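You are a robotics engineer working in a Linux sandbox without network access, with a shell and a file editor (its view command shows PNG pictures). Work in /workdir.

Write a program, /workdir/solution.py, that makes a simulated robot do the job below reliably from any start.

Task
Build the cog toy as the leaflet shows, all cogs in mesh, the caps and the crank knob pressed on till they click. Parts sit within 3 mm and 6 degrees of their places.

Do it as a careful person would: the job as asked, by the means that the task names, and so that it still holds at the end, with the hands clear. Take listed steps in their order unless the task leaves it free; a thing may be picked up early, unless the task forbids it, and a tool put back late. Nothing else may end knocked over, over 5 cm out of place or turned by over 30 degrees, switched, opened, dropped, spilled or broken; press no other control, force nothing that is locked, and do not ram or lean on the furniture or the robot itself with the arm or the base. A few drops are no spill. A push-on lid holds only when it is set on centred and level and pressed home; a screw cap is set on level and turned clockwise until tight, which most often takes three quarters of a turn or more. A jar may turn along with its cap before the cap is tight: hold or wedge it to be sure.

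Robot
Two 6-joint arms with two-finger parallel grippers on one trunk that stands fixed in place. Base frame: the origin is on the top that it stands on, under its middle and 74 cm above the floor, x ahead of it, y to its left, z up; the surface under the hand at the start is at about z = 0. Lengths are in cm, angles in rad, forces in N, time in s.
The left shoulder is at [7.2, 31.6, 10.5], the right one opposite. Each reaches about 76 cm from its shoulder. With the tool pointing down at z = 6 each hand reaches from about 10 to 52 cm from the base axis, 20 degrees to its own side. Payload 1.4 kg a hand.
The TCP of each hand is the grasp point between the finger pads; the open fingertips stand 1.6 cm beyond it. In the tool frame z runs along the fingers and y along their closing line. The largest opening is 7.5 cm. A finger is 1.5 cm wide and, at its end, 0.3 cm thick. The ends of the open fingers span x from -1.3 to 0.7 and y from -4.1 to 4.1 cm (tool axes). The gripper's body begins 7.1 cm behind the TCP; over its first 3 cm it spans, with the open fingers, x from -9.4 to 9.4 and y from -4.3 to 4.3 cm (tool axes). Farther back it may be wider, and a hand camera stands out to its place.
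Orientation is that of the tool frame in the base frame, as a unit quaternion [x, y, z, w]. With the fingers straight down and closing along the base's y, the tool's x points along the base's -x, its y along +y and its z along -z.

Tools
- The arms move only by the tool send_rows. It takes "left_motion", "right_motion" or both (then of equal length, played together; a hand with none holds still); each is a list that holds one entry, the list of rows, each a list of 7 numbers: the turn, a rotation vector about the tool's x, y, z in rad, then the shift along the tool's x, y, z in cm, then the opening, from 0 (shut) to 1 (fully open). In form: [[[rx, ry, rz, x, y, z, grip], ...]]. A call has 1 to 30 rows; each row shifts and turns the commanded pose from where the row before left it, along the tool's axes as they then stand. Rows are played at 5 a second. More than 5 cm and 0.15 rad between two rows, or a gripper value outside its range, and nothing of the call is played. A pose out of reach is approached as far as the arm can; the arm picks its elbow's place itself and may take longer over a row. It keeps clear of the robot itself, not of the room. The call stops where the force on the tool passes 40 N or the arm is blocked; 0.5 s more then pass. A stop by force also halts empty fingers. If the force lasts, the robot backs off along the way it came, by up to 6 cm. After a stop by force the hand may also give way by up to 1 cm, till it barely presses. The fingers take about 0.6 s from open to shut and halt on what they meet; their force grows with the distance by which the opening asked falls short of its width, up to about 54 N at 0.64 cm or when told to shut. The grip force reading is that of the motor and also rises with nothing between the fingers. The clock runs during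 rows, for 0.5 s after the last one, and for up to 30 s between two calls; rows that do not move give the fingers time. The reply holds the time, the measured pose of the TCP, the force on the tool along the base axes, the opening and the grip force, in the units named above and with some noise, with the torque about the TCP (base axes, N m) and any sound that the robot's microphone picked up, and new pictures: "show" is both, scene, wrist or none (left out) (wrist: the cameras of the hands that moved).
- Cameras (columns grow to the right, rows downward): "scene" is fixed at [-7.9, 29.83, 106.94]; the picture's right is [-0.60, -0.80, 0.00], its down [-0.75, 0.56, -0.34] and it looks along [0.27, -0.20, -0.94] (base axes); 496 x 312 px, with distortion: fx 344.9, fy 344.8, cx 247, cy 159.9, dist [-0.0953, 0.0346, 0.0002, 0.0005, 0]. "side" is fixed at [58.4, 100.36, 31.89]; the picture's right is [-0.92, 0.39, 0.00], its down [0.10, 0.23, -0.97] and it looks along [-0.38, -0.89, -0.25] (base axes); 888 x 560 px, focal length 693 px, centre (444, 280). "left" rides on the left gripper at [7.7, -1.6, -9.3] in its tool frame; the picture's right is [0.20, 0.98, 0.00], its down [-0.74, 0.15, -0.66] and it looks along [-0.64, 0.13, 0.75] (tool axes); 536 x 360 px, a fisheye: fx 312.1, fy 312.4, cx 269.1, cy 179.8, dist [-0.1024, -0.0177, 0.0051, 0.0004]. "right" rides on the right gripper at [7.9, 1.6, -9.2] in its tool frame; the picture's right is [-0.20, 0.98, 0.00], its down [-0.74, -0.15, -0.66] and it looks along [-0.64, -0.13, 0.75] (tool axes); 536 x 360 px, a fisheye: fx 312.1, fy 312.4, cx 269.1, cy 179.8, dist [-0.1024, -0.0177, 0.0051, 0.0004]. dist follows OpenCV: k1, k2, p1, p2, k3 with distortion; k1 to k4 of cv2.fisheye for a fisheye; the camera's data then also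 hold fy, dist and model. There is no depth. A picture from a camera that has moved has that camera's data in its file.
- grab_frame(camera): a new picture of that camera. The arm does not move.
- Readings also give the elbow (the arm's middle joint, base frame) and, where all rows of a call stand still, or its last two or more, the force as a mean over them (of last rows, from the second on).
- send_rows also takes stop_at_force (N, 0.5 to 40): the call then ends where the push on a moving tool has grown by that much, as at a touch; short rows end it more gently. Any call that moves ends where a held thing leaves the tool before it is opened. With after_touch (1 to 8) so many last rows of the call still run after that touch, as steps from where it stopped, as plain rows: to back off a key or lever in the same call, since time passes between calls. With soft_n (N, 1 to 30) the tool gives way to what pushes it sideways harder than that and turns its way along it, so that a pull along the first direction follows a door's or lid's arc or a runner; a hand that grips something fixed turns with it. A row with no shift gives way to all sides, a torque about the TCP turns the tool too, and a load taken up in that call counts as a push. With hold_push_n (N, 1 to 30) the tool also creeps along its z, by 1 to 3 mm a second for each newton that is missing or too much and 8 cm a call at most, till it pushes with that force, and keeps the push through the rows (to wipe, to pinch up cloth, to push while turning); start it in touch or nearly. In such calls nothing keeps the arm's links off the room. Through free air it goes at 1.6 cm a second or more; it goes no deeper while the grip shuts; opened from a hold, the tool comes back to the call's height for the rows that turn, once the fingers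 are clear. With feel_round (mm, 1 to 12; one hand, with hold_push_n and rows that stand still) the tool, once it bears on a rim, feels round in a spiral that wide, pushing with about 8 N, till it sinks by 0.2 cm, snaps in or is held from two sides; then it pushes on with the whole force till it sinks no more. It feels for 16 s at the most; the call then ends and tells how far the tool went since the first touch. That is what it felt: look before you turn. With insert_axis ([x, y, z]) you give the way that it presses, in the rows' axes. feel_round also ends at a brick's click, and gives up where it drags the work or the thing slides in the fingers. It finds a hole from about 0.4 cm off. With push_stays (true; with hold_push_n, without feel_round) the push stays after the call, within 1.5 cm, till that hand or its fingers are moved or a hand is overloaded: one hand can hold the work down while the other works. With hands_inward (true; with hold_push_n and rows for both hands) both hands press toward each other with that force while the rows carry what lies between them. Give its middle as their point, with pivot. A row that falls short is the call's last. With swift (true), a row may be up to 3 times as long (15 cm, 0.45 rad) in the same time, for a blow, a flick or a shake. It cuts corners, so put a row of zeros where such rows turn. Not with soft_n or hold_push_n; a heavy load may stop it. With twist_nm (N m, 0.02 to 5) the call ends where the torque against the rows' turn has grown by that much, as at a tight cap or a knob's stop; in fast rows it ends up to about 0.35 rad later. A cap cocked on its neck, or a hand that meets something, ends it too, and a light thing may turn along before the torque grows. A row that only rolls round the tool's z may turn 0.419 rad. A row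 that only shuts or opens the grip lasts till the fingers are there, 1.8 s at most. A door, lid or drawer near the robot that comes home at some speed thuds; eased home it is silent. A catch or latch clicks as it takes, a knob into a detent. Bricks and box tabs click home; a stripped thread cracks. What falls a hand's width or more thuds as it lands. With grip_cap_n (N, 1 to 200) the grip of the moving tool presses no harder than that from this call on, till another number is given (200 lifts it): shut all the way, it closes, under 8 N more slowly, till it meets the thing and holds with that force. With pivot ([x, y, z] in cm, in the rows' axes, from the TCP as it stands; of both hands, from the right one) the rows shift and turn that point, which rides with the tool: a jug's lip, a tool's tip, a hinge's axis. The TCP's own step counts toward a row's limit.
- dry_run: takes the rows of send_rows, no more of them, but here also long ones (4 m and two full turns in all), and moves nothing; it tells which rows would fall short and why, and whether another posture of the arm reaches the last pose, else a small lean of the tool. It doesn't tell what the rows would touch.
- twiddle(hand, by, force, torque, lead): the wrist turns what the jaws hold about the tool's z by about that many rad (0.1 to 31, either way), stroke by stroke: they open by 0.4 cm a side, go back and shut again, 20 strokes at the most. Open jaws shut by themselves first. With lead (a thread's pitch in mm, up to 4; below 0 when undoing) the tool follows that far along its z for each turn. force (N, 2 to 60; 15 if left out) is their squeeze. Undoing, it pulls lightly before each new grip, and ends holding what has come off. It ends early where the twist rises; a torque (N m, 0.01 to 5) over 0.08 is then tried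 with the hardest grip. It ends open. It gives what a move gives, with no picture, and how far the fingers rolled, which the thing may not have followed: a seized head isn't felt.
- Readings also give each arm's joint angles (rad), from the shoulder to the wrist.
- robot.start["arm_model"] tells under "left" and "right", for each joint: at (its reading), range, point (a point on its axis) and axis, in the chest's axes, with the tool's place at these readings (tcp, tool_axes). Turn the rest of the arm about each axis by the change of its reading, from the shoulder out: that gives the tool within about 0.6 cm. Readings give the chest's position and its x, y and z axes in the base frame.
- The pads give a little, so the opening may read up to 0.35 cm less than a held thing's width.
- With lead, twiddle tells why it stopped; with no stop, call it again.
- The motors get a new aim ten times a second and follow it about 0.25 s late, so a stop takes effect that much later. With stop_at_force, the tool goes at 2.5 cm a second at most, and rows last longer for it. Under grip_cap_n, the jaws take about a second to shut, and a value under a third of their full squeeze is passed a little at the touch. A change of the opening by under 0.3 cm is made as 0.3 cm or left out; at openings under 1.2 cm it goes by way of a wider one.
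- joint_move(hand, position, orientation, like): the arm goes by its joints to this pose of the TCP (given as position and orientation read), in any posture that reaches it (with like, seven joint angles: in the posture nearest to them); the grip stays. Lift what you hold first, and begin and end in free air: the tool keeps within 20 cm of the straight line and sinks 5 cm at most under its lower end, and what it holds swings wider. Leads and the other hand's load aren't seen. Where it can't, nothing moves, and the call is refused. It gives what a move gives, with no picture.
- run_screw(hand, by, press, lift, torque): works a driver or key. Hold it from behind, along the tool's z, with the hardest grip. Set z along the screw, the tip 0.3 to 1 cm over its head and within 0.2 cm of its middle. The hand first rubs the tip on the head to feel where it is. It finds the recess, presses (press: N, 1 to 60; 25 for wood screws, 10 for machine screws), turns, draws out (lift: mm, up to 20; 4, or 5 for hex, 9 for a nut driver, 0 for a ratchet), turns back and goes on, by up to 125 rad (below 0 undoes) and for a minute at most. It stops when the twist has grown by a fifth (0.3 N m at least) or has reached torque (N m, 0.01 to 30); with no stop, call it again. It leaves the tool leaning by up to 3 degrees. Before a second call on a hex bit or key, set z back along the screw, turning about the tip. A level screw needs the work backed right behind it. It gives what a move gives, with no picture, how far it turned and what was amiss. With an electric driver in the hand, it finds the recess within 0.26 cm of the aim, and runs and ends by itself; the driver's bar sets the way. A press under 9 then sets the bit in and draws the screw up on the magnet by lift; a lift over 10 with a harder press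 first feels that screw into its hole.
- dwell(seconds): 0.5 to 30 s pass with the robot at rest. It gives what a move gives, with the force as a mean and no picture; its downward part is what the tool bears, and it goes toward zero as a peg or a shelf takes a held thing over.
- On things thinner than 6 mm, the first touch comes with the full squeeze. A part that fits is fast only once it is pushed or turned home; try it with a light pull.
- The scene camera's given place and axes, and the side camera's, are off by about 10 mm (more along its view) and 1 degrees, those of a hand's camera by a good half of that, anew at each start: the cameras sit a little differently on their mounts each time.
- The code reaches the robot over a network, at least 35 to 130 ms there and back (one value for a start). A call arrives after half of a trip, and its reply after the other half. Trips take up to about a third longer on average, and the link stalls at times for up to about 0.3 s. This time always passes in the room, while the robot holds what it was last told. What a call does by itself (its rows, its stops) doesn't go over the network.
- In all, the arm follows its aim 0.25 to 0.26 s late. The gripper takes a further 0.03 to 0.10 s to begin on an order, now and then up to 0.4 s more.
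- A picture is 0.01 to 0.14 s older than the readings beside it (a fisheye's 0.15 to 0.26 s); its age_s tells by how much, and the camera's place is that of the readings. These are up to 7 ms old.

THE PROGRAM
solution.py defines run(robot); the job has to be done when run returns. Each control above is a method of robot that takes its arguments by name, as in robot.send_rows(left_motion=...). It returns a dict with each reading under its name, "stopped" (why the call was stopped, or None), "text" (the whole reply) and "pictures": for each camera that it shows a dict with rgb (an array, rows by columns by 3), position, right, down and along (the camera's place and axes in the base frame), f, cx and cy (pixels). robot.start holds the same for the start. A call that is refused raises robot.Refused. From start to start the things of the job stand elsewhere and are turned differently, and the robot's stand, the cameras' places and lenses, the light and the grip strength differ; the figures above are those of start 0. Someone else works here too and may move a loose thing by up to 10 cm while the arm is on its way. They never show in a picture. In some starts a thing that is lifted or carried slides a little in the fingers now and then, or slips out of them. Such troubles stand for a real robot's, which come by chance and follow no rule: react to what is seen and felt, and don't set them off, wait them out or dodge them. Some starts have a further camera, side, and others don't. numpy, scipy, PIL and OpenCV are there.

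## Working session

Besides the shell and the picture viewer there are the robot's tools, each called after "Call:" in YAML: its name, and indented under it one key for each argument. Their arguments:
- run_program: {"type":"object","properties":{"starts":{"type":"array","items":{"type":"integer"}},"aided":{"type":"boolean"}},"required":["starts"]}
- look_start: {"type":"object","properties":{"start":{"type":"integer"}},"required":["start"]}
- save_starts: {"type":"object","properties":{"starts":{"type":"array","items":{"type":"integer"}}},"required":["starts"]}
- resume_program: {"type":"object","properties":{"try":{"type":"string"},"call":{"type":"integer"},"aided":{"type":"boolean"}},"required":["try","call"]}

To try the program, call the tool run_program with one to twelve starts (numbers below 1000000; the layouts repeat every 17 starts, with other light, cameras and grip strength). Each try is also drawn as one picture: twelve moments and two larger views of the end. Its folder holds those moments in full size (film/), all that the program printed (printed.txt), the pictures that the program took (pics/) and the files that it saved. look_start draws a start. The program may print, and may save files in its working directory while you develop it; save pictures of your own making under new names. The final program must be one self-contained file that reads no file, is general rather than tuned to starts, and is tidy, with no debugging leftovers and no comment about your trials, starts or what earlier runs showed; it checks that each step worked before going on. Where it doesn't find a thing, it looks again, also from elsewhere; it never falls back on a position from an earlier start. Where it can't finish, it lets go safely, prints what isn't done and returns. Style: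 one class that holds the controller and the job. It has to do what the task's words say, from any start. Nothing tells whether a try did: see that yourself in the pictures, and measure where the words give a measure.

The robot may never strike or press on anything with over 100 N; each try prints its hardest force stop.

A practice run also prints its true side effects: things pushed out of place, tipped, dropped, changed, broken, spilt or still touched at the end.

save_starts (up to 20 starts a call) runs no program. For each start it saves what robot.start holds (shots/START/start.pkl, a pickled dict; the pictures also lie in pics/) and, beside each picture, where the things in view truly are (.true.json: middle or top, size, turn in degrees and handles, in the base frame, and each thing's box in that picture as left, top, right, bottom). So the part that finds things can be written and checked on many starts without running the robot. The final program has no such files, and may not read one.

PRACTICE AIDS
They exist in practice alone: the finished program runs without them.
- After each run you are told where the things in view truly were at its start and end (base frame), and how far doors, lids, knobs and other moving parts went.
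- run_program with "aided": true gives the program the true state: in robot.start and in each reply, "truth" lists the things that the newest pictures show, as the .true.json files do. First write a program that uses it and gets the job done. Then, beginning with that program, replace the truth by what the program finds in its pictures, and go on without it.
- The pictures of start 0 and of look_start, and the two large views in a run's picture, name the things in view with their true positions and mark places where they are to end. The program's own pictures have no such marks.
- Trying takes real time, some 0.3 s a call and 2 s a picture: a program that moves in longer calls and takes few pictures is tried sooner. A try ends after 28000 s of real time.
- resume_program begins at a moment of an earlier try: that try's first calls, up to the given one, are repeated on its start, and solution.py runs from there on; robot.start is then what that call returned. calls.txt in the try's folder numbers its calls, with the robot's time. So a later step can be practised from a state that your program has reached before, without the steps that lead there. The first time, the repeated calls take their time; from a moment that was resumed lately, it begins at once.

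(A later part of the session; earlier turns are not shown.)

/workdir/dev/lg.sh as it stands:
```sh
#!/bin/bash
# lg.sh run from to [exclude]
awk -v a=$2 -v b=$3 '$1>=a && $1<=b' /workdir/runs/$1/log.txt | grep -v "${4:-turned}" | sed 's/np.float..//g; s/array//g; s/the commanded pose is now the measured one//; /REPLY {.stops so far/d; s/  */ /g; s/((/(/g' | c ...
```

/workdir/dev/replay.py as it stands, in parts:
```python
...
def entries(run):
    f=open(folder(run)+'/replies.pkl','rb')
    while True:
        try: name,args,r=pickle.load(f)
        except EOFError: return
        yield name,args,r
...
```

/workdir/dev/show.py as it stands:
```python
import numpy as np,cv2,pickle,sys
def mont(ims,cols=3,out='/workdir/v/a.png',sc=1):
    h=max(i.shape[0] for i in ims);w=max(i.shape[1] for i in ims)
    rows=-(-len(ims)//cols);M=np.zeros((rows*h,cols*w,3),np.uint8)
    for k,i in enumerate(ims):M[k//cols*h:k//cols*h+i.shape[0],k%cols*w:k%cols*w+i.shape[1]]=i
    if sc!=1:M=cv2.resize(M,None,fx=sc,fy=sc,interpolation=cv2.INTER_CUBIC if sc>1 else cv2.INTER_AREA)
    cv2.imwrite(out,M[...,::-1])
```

```bash
cd /workdir; cat src/b_ctrl.py; cat src/m_stress3.py; cat src/m_stress.py; cat src/m_resume.py
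```

```text
class CogToy:
    """The controller of both arms and the job. A step that fails raises RuntimeError."""

    def __init__(self, robot):
        self.robot = robot
        self.hands = [self.new_hand(robot.start, name, index)
                      for index, name in enumerate(('left', 'right'))]
        self.stand = np.zeros(6)
        self.errors = np.array([ERROR_MEAN, ERROR_MEAN])
        self.sightings = []
        self.models = {**{kind: model(kind) for kind in KINDS}, 'board': board_model()}
        self.parts = []
        self.last_seen = {}
        self.board = None
        self.leaflet = None
        self.table = None
        self.furniture = self.map_furniture()
        self.reply = None
        self.clicks = 0
        self.take_readings(robot.start)

    # ------------------------------------------------------------ readings and calibration

    @staticmethod
    def new_hand(start, name, index):
        arm, side = start['arm_model'][name], 1 if name == 'right' else -1
        signs = np.array([side, 1, 1, 1, side, side])
        return Record(name=name, index=index, side=side, signs=signs,
                      foot=np.add(arm['point'][0], start['chest position']) * (1, 1, 0),
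                      limits=np.sort((np.array(arm['range'])[JOINTS].T - JOINT_ZERO) * signs, 0),
                      angles=None, play=np.zeros(6), grip=1., chroma=None,
                      mount=None, tips=None, held=None, tried=[])

    def take_readings(self, reply):
        self.reply = reply
        self.clicks += any(sound in str(reply.get('heard')) for sound in ('snap', 'click'))
        for hand in self.hands:
            angles = (np.array(reply[hand.name + '_joint angles'])[JOINTS] - JOINT_ZERO) * hand.signs
            if hand.angles is not None:
                hand.play = (hand.play + (angles - hand.angles) / .003).clip(-1, 1)
            turn = Rotation.from_quat(reply[hand.name + '_orientation']).as_rotvec()
            hand.angles, hand.reading = angles, pose(reply[hand.name + '_position'], turn)
            hand.opening = reply[hand.name + '_opening']
            if hand.held:
                hand.held.pose = self.tool(hand) @ hand.held.in_hand

    def bend(self, index, torques, play):
        """How far the joints truly stand from their readings."""
        errors = self.errors[index]
        return errors[..., 0, :] + errors[..., 2, :] * torques + errors[..., 3, :] * play

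    def true_pose(self, hand, angles, play=0):
        angles = angles + self.bend(hand.index, gravity_torques(angles), play)
        return pose(self.stand[:3], self.stand[3:]) @ forward(hand.foot, angles)

    def tool(self, hand):
        """Where the hand truly is."""
        rest = inv(forward(hand.foot, hand.angles)) @ hand.reading
        return self.true_pose(hand, hand.angles, hand.play) @ rest

    def angles_for(self, hand, tool, play=0, rounds=2):
        """The joint readings at which the hand truly has this pose."""
        true = angles = inverse(hand.foot, inv(pose(self.stand[:3], self.stand[3:])) @ tool)
        for _ in range(rounds):
            angles = true - self.bend(hand.index, gravity_torques(np.nan_to_num(angles)), play)
        return angles

    def camera_of(self, shot, change=np.zeros((3, 6))):
        """Where a hand camera truly was, if need be with stand, joints and mount changed."""
        stand, mount = self.stand + change[0], self.errors[shot.index, 1] + change[2]
        angles = shot.angles + self.bend(shot.index, shot.torques, shot.play) + change[1]
        return (pose(stand[:3], stand[3:]) @ forward(shot.foot, angles) @ shot.mount
                @ pose(mount[..., :3], mount[..., 3:]))

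    def in_hand_pixels(self, hand, points, change=np.zeros(6)):
        mount = self.errors[hand.index, 1] + change
        return project(hand.lens, apply(inv(hand.mount @ pose(mount[:3], mount[3:])), points))

    def note(self, view, found, mark, frame):
        """Keeps a fit, which put a landmark at this pose, for the calibration."""
        covariance = found.covariance + view_noise(view, frame)
        self.sightings.append(Record(
            **vars(view.shot), seen=inv(view.camera) @ frame, offset=found.offset,
            whiten=np.linalg.cholesky(inv(covariance)).T, mark=mark))

    def calibrate(self, rounds, views):
        """Adjusts the arms' errors and the landmarks to all sightings and to the fingertips,
        and then the places of these views."""
        marks = list({id(each.mark): each.mark for each in self.sightings}.values())
        spread = np.r_[STAND_SPREAD, ERROR_SPREAD.ravel(), ERROR_SPREAD.ravel(),
                       np.tile((20, 20, 1), len(marks))]
        for _ in range(rounds):
            normal, gradient = np.diag(spread ** -2.), np.zeros(len(spread))
            gradient[:54] = np.r_[self.stand, (self.errors - ERROR_MEAN).ravel()] / spread[:54] ** 2
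            terms = [self.fingertip_terms(hand) for hand in self.hands if hand.tips is not None]
            for columns, rows, misfit in terms + self.sighting_terms(marks):
                normal[np.ix_(columns, columns)] += rows.T @ rows
                gradient[columns] += rows.T @ misfit
            step = -np.linalg.solve(normal, gradient)
            self.stand = self.stand + step[:6]
            self.errors = self.errors + step[6:54].reshape(2, 4, 6)
            for mark, (x, y, yaw) in zip(marks, step[54:].reshape(-1, 3)):
                mark.pose = moved(mark.pose, np.array([x, y, 0, 0, 0, yaw]))
        for view in views:
            view.camera = self.camera_of(view.shot)

    def fingertip_terms(self, hand):
        tips = finger_corners(FULL_OPENING)[:, 0, 0] + np.outer((1, -1), (0, .06, 0))
        misfit = np.array([(self.in_hand_pixels(hand, tips, change) - hand.tips).ravel() / .7
                           for change in 1e-5 * np.eye(7)[:, 1:]])
        return 12 + 24 * hand.index + np.arange(6), (misfit[1:] - misfit[0]).T / 1e-5, misfit[0]

    def sighting_terms(self, marks):
        if not self.sightings:
            return []
        each = Record(**{key: np.array([getattr(one, key) for one in self.sightings])
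                         for key in vars(self.sightings[0]) if key != 'mark'})
        places = np.array([one.mark.pose for one in self.sightings])
        gaps = np.stack([gap(places, self.camera_of(each, change.reshape(3, 6)) @ each.seen)
                         for change in 1e-5 * np.eye(19)[:, 1:]], -1)
        slopes = each.whiten @ (gaps[..., 1:] - gaps[..., :1]) / 1e-5
        misfit = (each.whiten @ (gaps[..., :1] - each.offset[..., None]))[..., 0]
        joints = slopes[..., 6:12]
        rows = np.concatenate([slopes, joints * each.torques[:, None], joints * each.play[:, None],
                               each.whiten[..., [0, 1, 5]]], -1)
        size = (misfit ** 2).sum(1)
        trust = (1 + size / max(8, 3 * np.median(size))) ** -.5
        first = {id(mark): 54 + 3 * number for number, mark in enumerate(marks)}
        return [(np.r_[:6, 6 + 24 * one.index + np.arange(24), first[id(one.mark)] + np.arange(3)],
                 rows[i] * trust[i], misfit[i] * trust[i]) for i, one in enumerate(self.sightings)]

    # ------------------------------------------------------------ what is in the way

    def map_furniture(self):
        """A map of the heights of the robot's own stand, of the leaflet and of the wall. What
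        lies beyond the table counts as a low step."""
        ground = np.zeros(MAP_SIZE, np.float32)
        if self.table is not None:
            stamp(ground, self.table, .6)
            ground = .6 - ground
        stamp(ground, circle(5.5), 6.8)
        stamp(ground, circle(4.2), 11.5)
        stamp(ground, np.vstack([circle(2.2), circle(2.2) - (18, 0)]), 60)
        for hand in self.hands:
            stamp(ground, circle(3.4) + hand.foot[:2], 14)
            stamp(ground, np.array([(-1, -1), (-1, 1), (1, 1), (1, -1)]) * (3.8, 10.4) + hand.foot[:2], .6)
        if self.leaflet is not None:
            cells = np.dstack(np.indices(MAP_SIZE)[::-1]) * CELL + MAP_CORNER - self.leaflet[:2, 3]
            behind, along = np.moveaxis(cells @ self.leaflet[:2, :2], 2, 0)
            slope = ((behind + .8) / np.tan(LEAFLET.lean)).clip(0, 29)
            ground += slope * (np.abs(along) < LEAFLET.width / 2 + 1.5)
            ground += 10 * (behind - LEAFLET.wall).clip(0)
        return ground

    def heights(self, without=None):
        """A map of how high all things stand, each a little wider than it is. Of the part that
        is left out, only a crank pin stays."""
        ground = self.furniture.copy()
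        bodies = [(body, part.pose) for part in self.loose_parts() for body in solids(self.models[part.kind])
                  if part is not without or body.at.any()]
        if self.board:
            rim = board_outline() + .3 * np.sign(board_outline())
            stamp(ground, apply(self.board.pose, np.c_[rim, 0 * rim[:, 0]]), BOARD.height)
            bodies += [(body, self.board.pose) for body in self.toy()[1:]]
        for body, frame in bodies:
            stamp(ground, apply(frame, drum(body, .5)), apply(frame, drum(body))[:, 2].max())
        return ground

    def room(self, hand, angles, ground, opening, load=None):
        """The least height to spare under the hand, and under what it carries, at these readings."""
        points = hand_points(opening, hand.side)
        if load:
            spec = KINDS[load.kind]
            rims = np.array([(x * size, y * size, z) for x, y in circle(spec.radius, 12)
                             for size, z in ((1, 0), (1, spec.height), (.6, 0), (.2, 0))])
            points = np.vstack([points, np.c_[apply(load.in_hand, rims), np.zeros(len(rims))]])
        angles = angles + self.bend(hand.index, gravity_torques(angles), 0)
        stand = pose(self.stand[:3], self.stand[3:])
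        frames = [stand @ frame for frame in joint_frames(hand.foot, angles)]
        spots = apply(frames[-1], points[:, :3]) - points[:, 3:] * UP
        spots = np.concatenate([spots, wrist_points(frames)], -2)
        return (spots[..., 2] - height_at(ground, spots)).min(-1)

    @staticmethod
    def leeway(hand, angles):
        """How far the tightest joint is from its limit."""
        return np.nan_to_num(np.minimum(angles - hand.limits[0], hand.limits[1] - angles).min(-1),
                             nan=-1)

    # ------------------------------------------------------------ moving

    @staticmethod
    def rows(hand, readings, still=0):
        """The rows that take a hand through these poses, as its readings would tell them."""
        poses = np.concatenate([hand.reading[None], np.reshape(readings, (-1, 4, 4))])
        steps = gap(inv(poses[:-1]) @ poses[1:], np.eye(4))
        steps = np.vstack([np.roll(steps, 3, 1), np.zeros((still, 6))])
        return [[*map(float, step), float(hand.grip)] for step in steps]

    def reaches(self, hand, path):
        """Asks the robot whether it would follow these joint angles."""
        rows = self.rows(hand, forward(hand.foot, path[::-(len(path) // 30 + 1)][::-1]))
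        reply = self.robot.dry_run(**{hand.name + '_motion': [rows]})
        if 'short' in reply['text']:  #dbg
            self.log('  dry', len(rows), reply['text'])  #dbg
        return f'{hand.name} hand would fall short' not in reply

    def play_rows(self, hand, readings=(), still=0, **options):
        """Takes the hand through these poses, and tells why it stopped short, if it did."""
        rows = self.rows(hand, readings, still)
        batches = np.array_split(np.arange(len(rows)), -(-len(rows) // 30))
        for batch in batches:
            show = options.get('show', 'none') if batch is batches[-1] else 'none'
            self.take_readings(self.robot.send_rows(
                **{hand.name + '_motion': [[rows[i] for i in batch]], **options, 'show': show}))
            self.log_reply(hand)  #dbg
            stopped = self.reply['stopped'] or next((key for key in self.reply if 'reach' in key), None)
            if hand.held and stopped:
                self.take_readings(self.robot.dwell(seconds=.8))
                self.log_reply(hand)  #dbg
            if hand.held and hand.opening < .6 * hand.held.width:
                part, hand.held = hand.held, None
                self.forget(part)
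                self.set_grip(hand, part.width + 1.1)
                raise RuntimeError(f'the {part.kind} slipped out of the fingers')
            if stopped:
                return stopped
        return None

    def joint_path(self, hand, stops):
        """Joint angles from where the hand is through these stops, a row apart."""
        path = [hand.angles]
        for stop in stops:
            poses = forward(hand.foot, np.linspace(path[-1], stop, 9))
            steps = gap(poses[1:], poses[:-1])
            rows = 8 * max(norm(steps[:, :3], axis=1).max() / 4, norm(steps[:, 3:], axis=1).max() / .13)
            path += list(np.linspace(path[-1], stop, int(rows) + 2)[1:])
        return np.array(path[1:])

    def stance(self, hand, bearing, reach=20., height=14., tilt=5., roll=0.):
        """A pose told from the arm's foot; bearing and roll in degrees toward the other arm."""
        return (pose(hand.foot) @ about('z', hand.side * bearing * DEG) @ pose((reach, 0, height))
                @ about('y', -tilt * DEG) @ about('z', hand.side * roll * DEG) @ about('y', np.pi))

    def overhead(self, hand, angles, height):
        """Joint angles above these, high enough to cross the table."""
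        tool = self.true_pose(hand, angles)
        rise = max(0., height - tool[2, 3])
        outward = np.array([np.cos(angles[0]), np.sin(angles[0]), 0])
        steps = np.array([(*(-pull * outward[:2]), rise, *(lean * np.cross(outward, UP)))
                          for pull in (0, 2, -2, 4, -4, 7, -7) for lean in np.arange(0, 41, 5) * DEG])
        options = self.angles_for(hand, moved(tool, steps))
        fine = self.leeway(hand, options) > 3 * DEG
        if not fine.any():
            return angles
        return options[fine][body_room(hand, options[fine], hand.opening).clip(None, 2).argmax()]

    def travel(self, hand, goal, tucked=False, below=0., **options):
        """Goes to a pose by the shortest of a few ways that keeps clear of all things, if the
        hand can then go on so far below it."""
        there, lowest = self.angles_for(hand, raised(goal, np.array([0, -below])))
        if self.leeway(hand, there) < 0:
            raise RuntimeError('a pose is out of reach')
        if not hand.held and abs(hand.grip * FULL_OPENING - hand.opening) > .5:
            self.play_rows(hand, still=1)
        folded = self.angles_for(hand, self.stance(hand, 0))
        ways = [] if tucked else [[there]]
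        for height in (TRANSIT, TRANSIT + 3):
            up, down = (self.overhead(hand, angles, height) for angles in (hand.angles, there))
            tucks = [np.r_[angles[0], folded[1:5], angles[5]] for angles in (up, down)]
            ways += [[up, there], [down, there], [up, down, there],
                     [up, np.r_[down[0], up[1:]], down, there], [up, np.r_[up[0], down[1:]], down, there],
                     [up, tucks[0], there], [up, *tucks, down, there]][5 * tucked:]
        ground, ends = self.heights().clip(2), np.array([hand.angles, there])
        enough = min(1.2, *self.room(hand, ends, ground, hand.opening, hand.held) - .15)
        best = Record(spare=min(enough, 0) - .4, path=None)
        for way in ways:
            path = self.joint_path(hand, way)
            between = np.linspace([hand.angles, *path[:-1]], path, 4)[1:]
            spare = self.room(hand, between, ground, hand.opening, hand.held).min()
            if spare > best.spare + .1 and self.reaches(hand, np.vstack([path, lowest])):
                best = Record(spare=spare, path=path)
            if best.spare >= enough:
                break
        self.log('travel', hand.name, goal[:3, 3], 'way', len(way), 'rows', best.path is not None and len(best.path), round(best.spare, 2), round(enough, 2))  #dbg
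        if best.path is None:
            raise RuntimeError('there is no clear way')
        stopped = self.play_rows(hand, forward(hand.foot, best.path), **options)
        if stopped:
            raise RuntimeError(stopped)

    def glide(self, hand, goal, stride=1., **options):
        """Goes to a pose along a straight line."""
        here = self.tool(hand)
        step = gap(goal, here)
        count = int(max(norm(step[:3]) / stride, norm(step[3:]) / .1)) + 1
        poses = moved(here, np.outer(np.arange(1, count + 1) / count, step))
        angles = self.angles_for(hand, poses, hand.play)
        if self.leeway(hand, angles).min() < -8 * DEG:
            raise RuntimeError('a pose is out of reach')
        angles = angles.clip(hand.limits[0] + .01, hand.limits[1] - .01)
        stopped = self.play_rows(hand, forward(hand.foot, angles), **{'still': 1, **options})
        miss = gap(self.tool(hand), goal)  #dbg
        self.log('  glide', step[:3], 'miss', miss[:3], miss[3:] / DEG, 'F', self.reply[hand.name + '_force'])  #dbg
        if stopped:
            raise RuntimeError(stopped)

    def close_in(self, hand, goal, heights, within):
        """Comes down to a pose by these heights, working off what friction leaves it aside."""
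        for height in heights:
            self.glide(hand, raised(goal, height))
        for _ in range(3):
            miss = gap(self.tool(hand), goal)
            if norm(miss[:2]) < within:
                break
            self.glide(hand, raised(goal, min(miss[2], heights[-1])))

    def sink(self, hand, depth):
        """Lowers the hand gently and tells how far it fell short; then it barely presses."""
        goal = raised(self.tool(hand), -depth)
        self.glide(hand, goal, .3, still=2)
        short = self.tool(hand)[2, 3] - goal[2, 3]
        if short > .55:
            self.glide(hand, raised(self.tool(hand), short - .35))
        return short

    def feel(self, hand):
        """Feels for the hole in a spiral, pushing lightly straight down."""
        down = [float(each) for each in -self.tool(hand)[2, :3]]
        self.play_rows(hand, still=5, hold_push_n=6, feel_round=5, insert_axis=down)

    def press(self, hand):
        """Pushes down ever harder till there is a click, and eases off."""
        clicks, wound = self.clicks, 0.
        while self.clicks == clicks and wound < 9 and self.reply[hand.name + '_force'][2] < 28:
            goal = raised(self.tool(hand), -1.2 if wound else -2.2)
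            self.glide(hand, goal, .4, still=2)
            wound += max(self.tool(hand)[2, 3] - goal[2, 3], .1)
        self.glide(hand, raised(self.tool(hand), max(wound - .35, 0)))

    def set_grip(self, hand, opening):
        hand.grip = float(np.clip(opening / FULL_OPENING, 0, 1))
        self.play_rows(hand, still=1)

    def park(self, hand):
        """Folds an arm away from the other one, as far as the wall allows."""
        goals = np.array([self.stance(hand, bearing, 17, tilt=10) for bearing in (-45, -20, 5)])
        goal = goals[(self.room(hand, self.angles_for(hand, goals), self.furniture, FULL_OPENING) > 0).argmax()]
        if norm(gap(goal, self.tool(hand))[:3]) > 4:
            self.travel(hand, goal)

    def log(self, *words):  #dbg
        print(self.robot.calls, *words, file=LOG, flush=True)  #dbg

    def log_reply(self, hand):  #dbg
        extra = {k: v for k, v in self.reply.items() if not k.startswith(('left_', 'right_', 'chest', 'right joints', 'left joints', 'stopped in')) and k not in ('text', 'pictures', 'time', 'truth') and v}  #dbg
        if extra:  #dbg
            self.log('  REPLY', extra, 'opening', hand.opening)  #dbg


class Stress(Recorder):
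    job, rate, injected = None, 1., []

    def send_rows(self, **args):
        send = Recorder.__getattr__(self, 'send_rows')
        hand = next((h for h in self.job.hands if h.held and h.name + '_motion' in args), None)
        if hand and 'feel_round' not in args:
            rows = args[hand.name + '_motion'][0]
            length = sum(norm(row[3:6]) for row in rows)
            end = self.job.tool(hand)
            for row in rows:
                end = end @ pose(row[3:6], row[:3])
            local = apply(inv(self.job.board.pose), end[None, :3, 3])[0]
            over = abs(local[0]) < 15 and abs(local[1]) < 8
            chance = over * (hand.held.kind in PRESSED) * .7 * (length > 6)
            if length > .3 and self.rng.random() < chance and self.injected.count(len(self.job.fitted_parts())) < 2:
                k = max(0, len(rows) - 1 - self.rng.integers(3))
                wide = min(1, (hand.opening + .9) / 7.5)
                rows = rows[:k] + [row[:6] + [wide] for row in rows[k:k + 2]] + [[0] * 6 + [wide]] * 2 + [[0.] * 7] * 2
                reply = send(**{hand.name + '_motion': [rows[:30]], 'show': 'none'})
                reply['stopped'] = 'injected: the held thing left the tool'
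                self.injected.append(len(self.job.fitted_parts()))
                print(self.calls, 'INJECT', hand.held.kind, reply[hand.name + '_position'], file=LOG, flush=True)
                return reply
        return send(**args)


def run(robot):
    stress = Stress(robot)
    stress.rng = np.random.default_rng(int(robot.start['pictures']['scene']['rgb'].sum()) + 1)
    stress.job = CogToy(stress)
    globals()['PATIENCE'] = 900
    stress.job.run()
    LOG.flush()
    print('injected', stress.injected)
    print('; '.join(line.strip().replace('TROUBLE ', '')[:50] for line in open('log.txt') if 'TROUBLE' in line and 'slipped' not in line and 'clear way' not in line)[:400])


class Stress(Recorder):
    job, rate, injected = None, 1., []

    def send_rows(self, **args):
        send = Recorder.__getattr__(self, 'send_rows')
        hand = next((h for h in self.job.hands if h.held and h.name + '_motion' in args), None)
        if hand and 'feel_round' not in args:
            rows = args[hand.name + '_motion'][0]
            length = sum(norm(row[3:6]) for row in rows)
            chance = self.rate * (.16 if length > 8 else .07 if length > 3 else .015)
            if length > .3 and self.rng.random() < chance and len(self.injected) < 6:
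                k = self.rng.integers(len(rows)) if length < 8 or self.rng.random() < .5 else max(0, len(rows) - 1 - self.rng.integers(5))
                wide = min(1, (hand.opening + .9) / 7.5)
                rows = rows[:k] + [row[:6] + [wide] for row in rows[k:k + 2]] + [[0] * 6 + [wide]] * 2 + [[0.] * 7] * 2
                reply = send(**{hand.name + '_motion': [rows[:30]], 'show': 'none'})
                reply['stopped'] = 'injected: the held thing left the tool'
                self.injected.append(f'{self.calls} {hand.held.kind}')
                print(self.calls, 'INJECT', hand.held.kind, reply[hand.name + '_position'], file=LOG, flush=True)
                return reply
        return send(**args)


def run(robot):
    stress = Stress(robot)
    stress.rng = np.random.default_rng(int(robot.start['pictures']['scene']['rgb'].sum()) + 1)
    stress.job = CogToy(stress)
    stress.job.run()
    LOG.flush()
    print('injected', stress.injected)
    print('; '.join(line.strip().replace('TROUBLE ', '')[:50] for line in open('log.txt') if 'TROUBLE' in line and 'slipped' not in line and 'clear way' not in line)[:400])


def run(robot):
    import json, glob
    run, call, steps = json.load(open('/workdir/dev/resume.json'))
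    folder = glob.glob(f'/workdir/runs/{run}')[0]
    first = _pickle.load(open(folder + '/replies.pkl', 'rb'))[2]
    recorder = Recorder(robot)
    recorder.start = {**first, **robot.start}
    job = CogToy(recorder)
    restore(job, f'{folder}/state_{call}.pkl')
    job.take_readings(robot.start)
    del STEPS[len(job.fitted_parts()) + steps:]
    job.get_bearings = lambda: None
    job.run()
    LOG.flush()
    print('; '.join(line.strip().replace('TROUBLE ', '')[:60] for line in open('log.txt') if 'TROUBLE' in line)[:500])
```

```bash
cd /workdir; for s in 3 8 9 13; do echo "--- $s"; grep -E "INJECT|== |TROUBLE|gripped" runs/029_start$s/log.txt | sed 's/np.float..//g; s/array//g; s/  */ /g' | tail -n 22 | cut -c1-150; done
```

```text
--- 3
841 == search cap
848 == cap 4 free (([29.89, 32.8 , 2.18]), 'upright', (6.5)) left board open 7.5 lean -0.16 tilts 14 0
853 gripped 3.38
854 TROUBLE the fingers missed the cap
857 == search cap
926 TROUBLE no cap is in sight
926 == search cap
980 TROUBLE no cap is in sight
980 == search cap
1034 TROUBLE no cap is in sight
1034 == search cap
1088 TROUBLE no cap is in sight
1088 == search cap
1142 TROUBLE no cap is in sight
1142 == search cap
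1196 TROUBLE no cap is in sight
1196 == search cap
1250 TROUBLE no cap is in sight
1250 == search cap
1304 TROUBLE no cap is in sight
1304 == search cap
1358 TROUBLE no cap is in sight
--- 8
662 TROUBLE no hand can take the cap
662 == search cap
725 == cap 4 free (([34.46, -0.33, 1.93]), 'upright', inf)
725 == rake [34.46 -0.32 2.68] inf [ 2.43 -0.65 0. ] 24.999999999999975
725 TROUBLE no hand can take the cap
725 == search cap
788 == cap 4 free (([34.98, -1. , 2.97]), 'lying', inf)
788 == rake [34.25 -0.83 2.97] inf [ 2.43 -0.65 0. ] 24.999999999999943
788 TROUBLE no hand can take the cap
788 == search cap
851 == cap 4 free (([33.69, -0.62, 2.97]), 'lying', inf)
851 == rake [34.4 -0.86 2.97] inf [2.51 0. 0. ] 24.999999999999957
851 TROUBLE no hand can take the cap
851 == search cap
914 == cap 4 free (([34.96, -0.89, 2.97]), 'lying', inf)
914 == rake [34.21 -0.79 2.97] inf [ 2.43 -0.65 0. ] 24.999999999999943
914 TROUBLE no hand can take the cap
914 == search cap
977 == cap 4 free (([34.93, -0.93, 2.97]), 'lying', inf)
977 == rake [34.19 -0.82 2.97] inf [ 2.43 -0.65 0. ] 24.999999999999957
977 TROUBLE no hand can take the cap
977 == search cap
--- 9
898 == search cap
957 TROUBLE no cap is in sight
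957 == search cap
1016 TROUBLE no cap is in sight
1016 == search cap
1075 TROUBLE no cap is in sight
1075 == search cap
1098 == cap 4 free (([30.43, -0.22, 5.13]), 'lying', inf)
1098 == rake [30.27 -0.95 5.13] 0.9572636557762093 [ 2.43 -0.65 0. ] 9.999999999999867
1101 == cap 4 free (([31.43, 0.39, 5.08]), 'lying', inf)
1101 == rake [30.68 0.47 5.08] 1.153055081245244 [ 1.78 -1.78 0. ] 9.99999999999983
1106 == search cap
1175 == cap 4 free (([30.57, -0.23, 3.59]), 'upright', inf)
1175 == rake [30.66 0.06 4.27] 1.8153567406872346 [ 2.43 -0.65 0. ] 9.999999999999902
1178 == search cap
1240 == cap 4 free (([30.59, -0.15, 3.61]), 'upright', inf)
1240 == rake [30.7 0.15 4.29] 1.9341973562167225 [ 2.43 -0.65 0. ] 9.99999999999994
1243 == search cap
1311 == cap 4 free (([29.67, -0.74, 5.06]), 'lying', inf)
1311 == rake [30.42 -0.79 5.06] 2.5622427721550607 [ 2.43 -0.65 0. ] 9.999999999999902
1314 == search cap
1390 TROUBLE no cap is in sight
--- 13
1015 TROUBLE no hand can take the knob
1015 == knob 0 free (([28.37, -2.26, 3.24]), 'lying', inf)
1015 == rake [29.8 -3.56 2.73] 0.15552224008055496 [2.51 0. 0. ] 9.999999999999867
1020 == search knob
1067 == knob 0 free (([36.48, -3.42, 4.88]), 'lying', (13.9)) left [ 32.82 -20.68 0.17] open 7.5 lean -0.0 tilts 25 54
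1069 == knob 0 free (([ 61.93, -22.46, 0.11]), 'upright', inf)
1069 == rake [ 63.04 -22.37 1.77] inf [-0. -2.51 0. ] 24.999999999999957
1069 TROUBLE no hand can take the knob
1069 == search knob
1099 == knob 0 free (([ 65.12, -60.1 , 1.1 ]), 'lying', (10.8)) right [ 22.64 -31.26 0.13] open 3.4 lean -0.26 tilts 46 38
1102 == knob 0 free (([38.17, 5.91, 2.3 ]), 'lying', inf)
1102 == rake [36.17 5.86 2.44] inf [2.51 0. 0. ] 24.999999999999943
1102 TROUBLE no hand can take the knob
1102 == search knob
1146 == knob 0 free (([38.41, 0.9 , 4.89]), 'lying', (11.0)) right [ 19.26 -17.86 0.13] open 3.4 lean 0.26 tilts 46 38
1149 == knob 0 free (([ 61.82, -22.73, 0.25]), 'upright', inf)
1149 == rake [ 62.91 -22.67 1.92] inf [-0. -2.51 0. ] 24.999999999999975
1149 TROUBLE no hand can take the knob
1149 == search knob
1178 == knob 0 free (([36.38, 4.49, 3.46]), 'inverted', inf)
1178 == rake [36.97 5.97 2.25] 0.4367613974586338 [0.65 2.43 0. ] 9.99999999999983
1181 == search knob
```

```bash
cd /workdir; ls runs/029_start8 | head -20; ls runs/029_start8/film; cat dev/t_v.py; cat dev/t_end.py
```

```text
calls.txt
film
film.png
log.txt
pics
printed.txt
replies.pkl
solution.py
state_101.pkl
state_109.pkl
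state_117.pkl
state_126.pkl
state_139.pkl
state_148.pkl
state_158.pkl
state_167.pkl
state_176.pkl
state_185.pkl
state_196.pkl
state_203.pkl
00_0s.png
01_55s.png
02_103s.png
03_174s.png
04_270s.png
05_414s.png
06_575s.png
07_755s.png
08_935s.png
09_1154s.png
10_1426s.png
11_1666s.png
from replay import *
from show import *
import itertools
run=sys.argv[1];args=sys.argv[2:];crop=None
if args[0]=='crop': crop=True;args=args[1:]
want=[int(c) for c in args];ims={}
for i,(n,a,r) in enumerate(itertools.islice(entries(run),max(want)+1)):
    if i in want and isinstance(r,dict) and r['pictures']:
        r=decode(r);im=list(r['pictures'].values())[0]['rgb'].copy()
        if crop: im=cv2.resize(im[80:220,190:350],None,fx=2.5,fy=2.5,interpolation=cv2.INTER_CUBIC)
        ims[i]=im;cv2.putText(im,str(i),(5,15),0,.5,(255,255,0))
want=[w for w in want if w in ims]
mont([ims[i] for i in want],3 if len(want)>4 or crop else 2,sc=1 if len(want)>4 or crop else 1.2)
import sys,glob,cv2,numpy as np
# crops the toy from each try's last scene picture
ims=[]
for d in sorted(sum((glob.glob(f'/workdir/runs/{p}*') for p in sys.argv[1:]),[])):
    im=cv2.imread(sorted(glob.glob(d+'/film/*.png'))[-1]).astype(np.float32)
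    b,g,r=cv2.split(cv2.GaussianBlur(im,(0,0),1)+4)
    k=lambda m:cv2.GaussianBlur(m.astype(np.float32),(0,0),im.shape[1]/35)
    s=k((r/g>1.9)&(b/g>.8))*k((b/r>1.6)&(b/g>1.15))*k((g/b>1.7)&(r/g<1.5))
    y,x=np.unravel_index(s.argmax(),s.shape);w=int(im.shape[1]*.12)
    c=cv2.resize(cv2.getRectSubPix(im,(2*w,int(1.7*w)),(float(x),float(y))),(320,272),interpolation=cv2.INTER_CUBIC).clip(0,255).astype(np.uint8)
    cv2.putText(c,d.split('/')[-1],(4,14),0,.5,(0,255,255));ims.append(c)
n=5;ims+=[0*ims[0]]*(-len(ims)%n)
cv2.imwrite('/workdir/v/a.png',np.vstack([np.hstack(ims[i:i+n]) for i in range(0,len(ims),n)]))
```

```bash
cd /workdir/dev; python - <<'E'
from replay import *
import itertools
for run,lo,hi in (('029_start8',662,726),):
    l=[i for i,(n,a,r) in enumerate(itertools.islice(entries(run),hi)) if i>=lo and isinstance(r,dict) and r.get('pictures')]
    print(run,l)
E
./lg.sh 029_start8 400 730 "turned\|glide\|board\|seat" 150 | grep -v "travel\|dry" | tail -40
```

```text
029_start8 [662, 664, 666, 668, 672, 674, 676, 680, 683, 685, 687, 689, 691, 693, 695, 697, 699, 701, 703, 705, 707, 709, 711, 713, 715, 717, 719, 721, 723, 725]
427 seen [ 40.22 -31.93 0.73] upright False 1.0 1.0
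427 seen [ 40.22 -31.9 0.73] upright False 1.0 1.0
430 hover (1.0), 38, ([-0.01, 0.01, -0.02, 0. , 0. , -0. ]), ([0.04, 0.01, 0.08])) [ 0. -1.7]
433 gripped 1.97
438 held 0.94 0 18 [ 0.04 -0.02 -0.02 -0. -0. -0. ]
445 REPLY {'heard': 'snap'} opening 1.97
449 == search cap
472 new cap [34.13 -0.82 2.99] lying 0.86 False
472 seen [34.13 -0.82 2.99] lying False 0.86 0.81
472 == cap 4 free ([34.88, -0.92, 2.99]), 'lying', inf)
472 == rake [34.13 -0.82 2.99] inf [2.51 0. 0. ] 24.999999999999957
472 TROUBLE no hand can take the cap
472 == search cap
536 new cap [34.27 -0.73 3. ] lying 0.81 False
536 seen [34.27 -0.73 3. ] lying False 0.81 0.76
536 seen [34.34 -0.82 2.99] lying False 0.98 0.93
536 == cap 4 free ([35.04, -1.09, 2.99]), 'lying', inf)
536 == rake [34.34 -0.82 2.99] inf [ 2.17 -1.26 0. ] 24.999999999999943
536 TROUBLE no hand can take the cap
536 == search cap
599 new cap [34.2 -0.84 2.97] lying 0.96 False
599 seen [34.2 -0.84 2.97] lying False 0.96 0.91
599 seen [34.33 -0.88 3.01] lying False 0.99 0.94
599 == cap 4 free ([35.06, -1.07, 3. ]), 'lying', inf)
599 == rake [34.33 -0.88 3.01] inf [ 2.17 -1.26 0. ] 24.999999999999957
599 TROUBLE no hand can take the cap
599 == search cap
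662 new cap [34.2 -0.7 3.02] lying 0.91 False
662 seen [34.2 -0.7 3.02] lying False 0.91 0.86
662 seen [34.16 -0.75 3.03] lying False 0.95 0.9
662 == cap 4 free ([34.9 , -0.85, 3.03]), 'lying', inf)
662 == rake [34.16 -0.75 3.03] inf [2.51 0. 0. ] 24.999999999999943
662 TROUBLE no hand can take the cap
662 == search cap
725 new cap [34.46 -0.32 2.68] upright 1.0 False
725 seen [34.46 -0.32 2.68] upright False 1.0 0.95
725 == cap 4 free ([34.46, -0.33, 1.93]), 'upright', inf)
725 == rake [34.46 -0.32 2.68] inf [ 2.43 -0.65 0. ] 24.999999999999975
725 TROUBLE no hand can take the cap
725 == search cap
```

```bash
cd /workdir/dev; python t_v.py 029_start8 664 666 668 672 674 676 717 719 721 723 725
```

```text
(no output)
```

View /workdir/v/a.png

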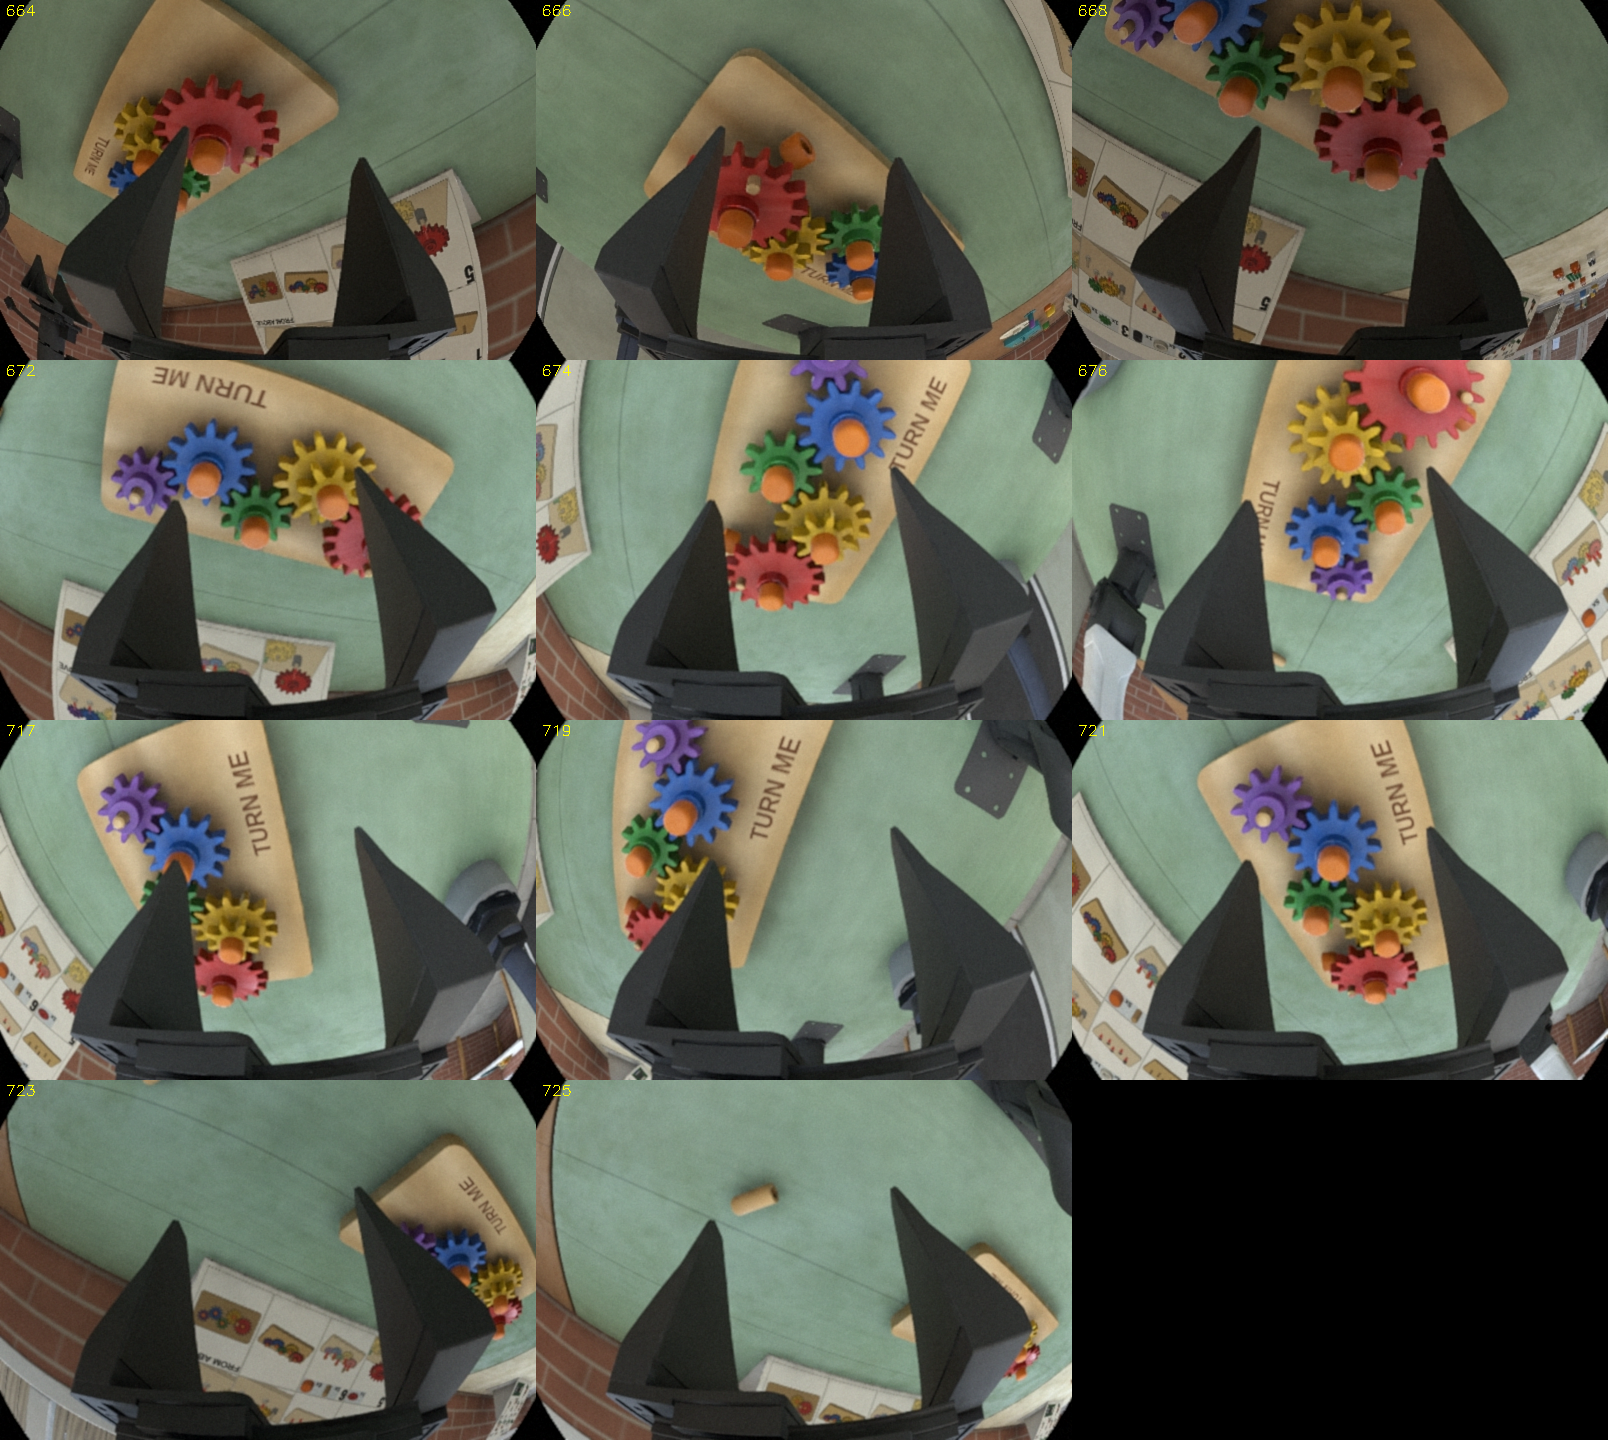

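```bash
cd /workdir/dev; python t_end.py 029; for s in 12 13; do echo "--- $s"; grep -E "INJECT|== |TROUBLE|gripped" ../runs/029_start$s/log.txt | sed 's/np.float..//g; s/array//g; s/  */ /g' | awk -v s=$s '(s==12 && $1>=655 && $1<=1010) || (s==13 && $1>=380 && $1<=700)' | grep -v "search" | cut -c1-130; done
```

```text
--- 12
657 == cap 4 free (([31.36, 20.2 , 1.96]), 'upright', inf)
657 == rake [31.36 20.2 2.71] inf [ 2.43 -0.65 0. ] 24.999999999999943
657 TROUBLE no hand can take the cap
663 == cap 4 free (([31.52, 20.05, 1.97]), 'upright', inf)
663 == rake [31.52 20.05 2.72] 0.5642256424471895 [2.51 0. 0. ] 8.537736462515939e-07
681 == cap 4 free (([32.47, 20.07, 1.94]), 'upright', inf)
681 == rake [32.47 20.08 2.69] 0.6538302755092529 [2.51 0. 0. ] 0.0
698 == cap 4 free (([33.3 , 20.17, 1.94]), 'upright', (7.5)) left board open 7.5 lean -0.0 tilts 0 0
703 gripped 1.93
704 == cap 4 held (([33.76, 22.44, 4.86]), 'upright', (0.0)) left board open 1.9 lean -0.0 tilts 1 0
706 INJECT cap [31.68, 5.55, 9.9]
708 TROUBLE the cap slipped out of the fingers
715 == cap 4 free (([31.82, 9.6 , 2.97]), 'lying', inf)
715 == rake [31.42 8.96 2.97] 0.514958640107778 [1.78 1.78 0. ] 9.999999999999902
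718 == cap 4 free (([31.69, 9.21, 1.96]), 'upright', inf)
718 == rake [31.69 9.21 2.71] inf [2.17 1.26 0. ] 24.999999999999957
718 TROUBLE no hand can take the cap
725 == cap 4 free (([31.85, 9.69, 2.97]), 'lying', inf)
725 == rake [31.5 9.03 2.97] 0.5353714464350012 [1.78 1.78 0. ] 20.00000000000001
745 == cap 4 free (([32.88, 11.24, 1.94]), 'upright', (1.5)) left board open 3.7 lean -0.0 tilts 0 0
751 gripped 1.98
752 == cap 4 held (([32.84, 11.29, 4.9 ]), 'upright', (0.7)) left board open 2.0 lean 0.0 tilts 1 0
763 == knob 0 free (([35.45, -4.09, 0.9 ]), 'lying', (6.9)) left [22.36 42.24 0.13] open 3.4 lean 0.0 tilts 44 38
769 gripped 1.63
770 == knob 0 held (([35.54, -3.87, 3.46]), 'lying', (4.4)) left [22.36 42.24 0.13] open 1.6 lean 0.01 tilts 43 38
777 == knob 0 free (([22.41, 42.17, 0. ]), 'upright', (0.0)) left board open 3.4 lean 0.0 tilts 0 0
784 gripped 1.66
785 == knob 0 held (([22.35, 42.74, 3.18]), 'upright', (0.0)) left board open 1.7 lean 0.0 tilts 0 0
790 INJECT knob [31.99, 23.71, 11.96]
792 TROUBLE the knob slipped out of the fingers
792 == knob 0 free (([27.36, 64.08, 0.39]), 'lying', (7.4)) left [22.36 42.24 0.13] open 3.4 lean 0.0 tilts 44 38
827 == knob 0 free (([33.42, 4.88, 2.84]), 'lying', (8.1)) right [13.78 -7.5 0.13] open 3.4 lean -0.0 tilts 44 38
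869 == knob 0 free (([32.21, 9.14, 2.8 ]), 'upright', (1.8)) left board open 3.4 lean -0.2 tilts 24 10
872 == knob 0 free (([33.69, 24.18, 2.86]), 'lying', (51.0)) left [20.77 -8. 0.9 ] open 5.6 lean -0.0 tilts 0 0
877 == knob 0 free (([34.01, 33.49, 0.81]), 'lying', (50.9)) left [24.23 -8. 0.9 ] open 3.4 lean 0.0 tilts 10 10
883 gripped 1.66
884 == knob 0 held (([33.63, 33.75, 3.32]), 'lying', (47.1)) left [24.23 -8. 0.9 ] open 1.7 lean 0.0 tilts 11 10
891 == knob 0 free (([24.2 , -7.96, 0.9 ]), 'lying', (7.5)) right [13.78 -7.5 0.13] open 3.4 lean -0.0 tilts 44 38
899 gripped 1.63
900 == knob 0 held (([24.56, -7.86, 3.76]), 'lying', (5.1)) right [13.78 -7.5 0.13] open 1.6 lean -0.01 tilts 44 38
906 == knob 0 free (([13.47, -7.47, 0. ]), 'upright', (0.6)) left board open 3.4 lean 0.0 tilts 0 0
914 gripped 1.66
915 == knob 0 held (([14.05, -7.54, 2.79]), 'upright', (0.6)) left board open 1.7 lean -0.0 tilts 1 0
918 INJECT knob [32.28, 23.42, 12.39]
920 TROUBLE the knob slipped out of the fingers
957 == knob 0 free (([31.52, 10.49, 4.77]), 'lying', (48.0)) right [29.77 -8. 0.9 ] open 3.4 lean -0.0 tilts 17 20
998 == knob 0 free (([33.88, 6.71, 3.29]), 'lying', inf)
998 == rake [32.81 8.4 3.3 ] 0.09530323481480861 [1.78 1.78 0. ] 0.0
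--- 13
386 == cap 3 free (([31.32, 29.14, -0.01]), 'upright', (0.2)) left board open 3.7 lean 0.0 tilts 0 0
395 gripped 2.0
396 == cap 3 held (([31.24, 29.19, 3.1 ]), 'upright', (0.2)) left board open 2.0 lean 0.0 tilts 1 0
409 == cap 4 free (([33.35, 4.19, 3.01]), 'lying', inf)
409 == rake [32.6 4.23 3.01] 0.13847323246374224 [1.78 1.78 0. ] 9.999999999999902
426 == cap 4 free (([33.58, 5. , 3. ]), 'lying', inf)
426 == rake [32.84 5.12 3. ] 0.502916533485414 [1.26 2.17 0. ] 20.000000000000046
446 == cap 4 free (([33.7 , 4.06, 2.99]), 'lying', inf)
446 == rake [32.95 4.16 2.99] 0.904328150007577 [1.26 2.17 0. ] 0.0
462 == cap 4 free (([33.67, 4.18, 3. ]), 'lying', inf)
462 == rake [32.94 4.35 3. ] 1.443553970127152 [1.26 2.17 0. ] 19.999999999999993
482 == cap 4 free (([34.28, 5.58, 2.99]), 'lying', (20.9)) right [22.5 26.7 0.42] open 3.1 lean 0.0 tilts 10 64
491 gripped 1.44
492 == cap 4 held (([34.22, 5.17, 5.85]), 'lying', (9.3)) right [22.5 26.7 0.42] open 1.4 lean -0.0 tilts 10 66
501 == cap 4 free (([22.45, 27. , 0. ]), 'upright', (0.4)) left board open 3.7 lean 0.0 tilts 0 0
537 == cap 4 free (([44.77, 15.77, -0. ]), 'upright', (0.4)) left board open 3.7 lean 0.0 tilts 0 0
543 gripped 2.36
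544 == cap 4 held (([44.41, 15.98, 3.06]), 'upright', (0.3)) left board open 2.4 lean 0.0 tilts 0 0
546 INJECT cap [38.65, -0.52, 10.11]
548 TROUBLE the cap slipped out of the fingers
560 == cap 4 free (([42.79, 4.04, 3.47]), 'inverted', (88.6)) left [15. 48. 1.5] open 3.7 lean 0.0 tilts 10 10
566 gripped 1.96
567 == cap 4 held (([42.57, 4.16, 7.18]), 'inverted', (88.3)) left [15. 48. 1.5] open 2.0 lean -0.01 tilts 10 10
571 TROUBLE the cap slipped out of the fingers
578 == cap 4 free (([29.6 , 44.4 , 1.03]), 'lying', (9.3)) left [31.24 41.85 0.42] open 3.7 lean -0.0 tilts 25 41
584 gripped 2.0
585 == cap 4 held (([29.2 , 44.24, 3.86]), 'lying', (7.3)) left [31.3 41.88 0.32] open 2.0 lean -0.0 tilts 26 47
592 == cap 4 free (([31.63, 42.16, 0. ]), 'upright', (0.9)) left board open 3.7 lean 0.0 tilts 0 0
598 gripped 1.96
599 == cap 4 held (([32.29, 42.6 , 3.09]), 'upright', (0.9)) left board open 2.0 lean -0.0 tilts 1 0
601 INJECT cap [39.03, -0.49, 10.36]
603 TROUBLE the cap slipped out of the fingers
614 == cap 4 free (([33.08, 16.77, 1.49]), 'inverted', (57.1)) left [24. 45.78 1.41] open 3.7 lean -0.0 tilts 25 69
621 gripped 1.96
622 == cap 4 held (([33.12, 17.07, 4.39]), 'inverted', (54.1)) left [ 30. -29.28 1.41] open 2.0 lean 0.02 tilts 25 69
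631 == cap 4 free (([ 30.07, -29.25, 1.04]), 'lying', (9.5)) right [ 32.74 -47.85 0.42] open 3.7 lean 0.0 tilts 25 41
637 == cap 4 free (([ 30.14, -32.3 , 1.52]), 'inverted', (53.9)) right [30.86 26.63 1.33] open 3.7 lean 0.0 tilts 25 67
644 gripped 2.0
645 == cap 4 held (([ 30.21, -32.16, 4.61]), 'inverted', (52.8)) right [30.86 26.63 1.33] open 2.0 lean 0.01 tilts 25 67
653 == cap 4 free (([30.7 , 26.84, 1.04]), 'lying', (9.4)) left [ 22.5 -23.7 0.42] open 3.7 lean 0.0 tilts 25 41
658 == cap 4 free (([28.99, 30.94, 0.99]), 'lying', (11.3)) left [19.76 19.35 0.42] open 3.7 lean 0.0 tilts 44 22
660 == cap 4 free (([27.71, 30. , 1.07]), 'lying', (9.3)) left [ 22.5 -23.7 0.42] open 3.7 lean 0.0 tilts 25 41
666 gripped 1.96
667 == cap 4 held (([27.6 , 30.22, 4.08]), 'lying', (8.5)) left [ 22.5 -23.7 0.42] open 2.0 lean 0.0 tilts 26 41
674 == cap 4 free (([ 22.58, -24.2 , 0. ]), 'upright', (1.0)) right board open 3.7 lean 0.0 tilts 10 10
682 gripped 1.96
683 == cap 4 held (([ 22.47, -23.85, 3.17]), 'upright', (0.9)) right board open 2.0 lean 0.0 tilts 11 10
693 == knob 0 free (([ 35.64, -17.67, 0.79]), 'lying', (9.8)) right [32.82 26.68 0.17] open 3.4 lean -0.0 tilts 25 56
700 gripped 1.68
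```

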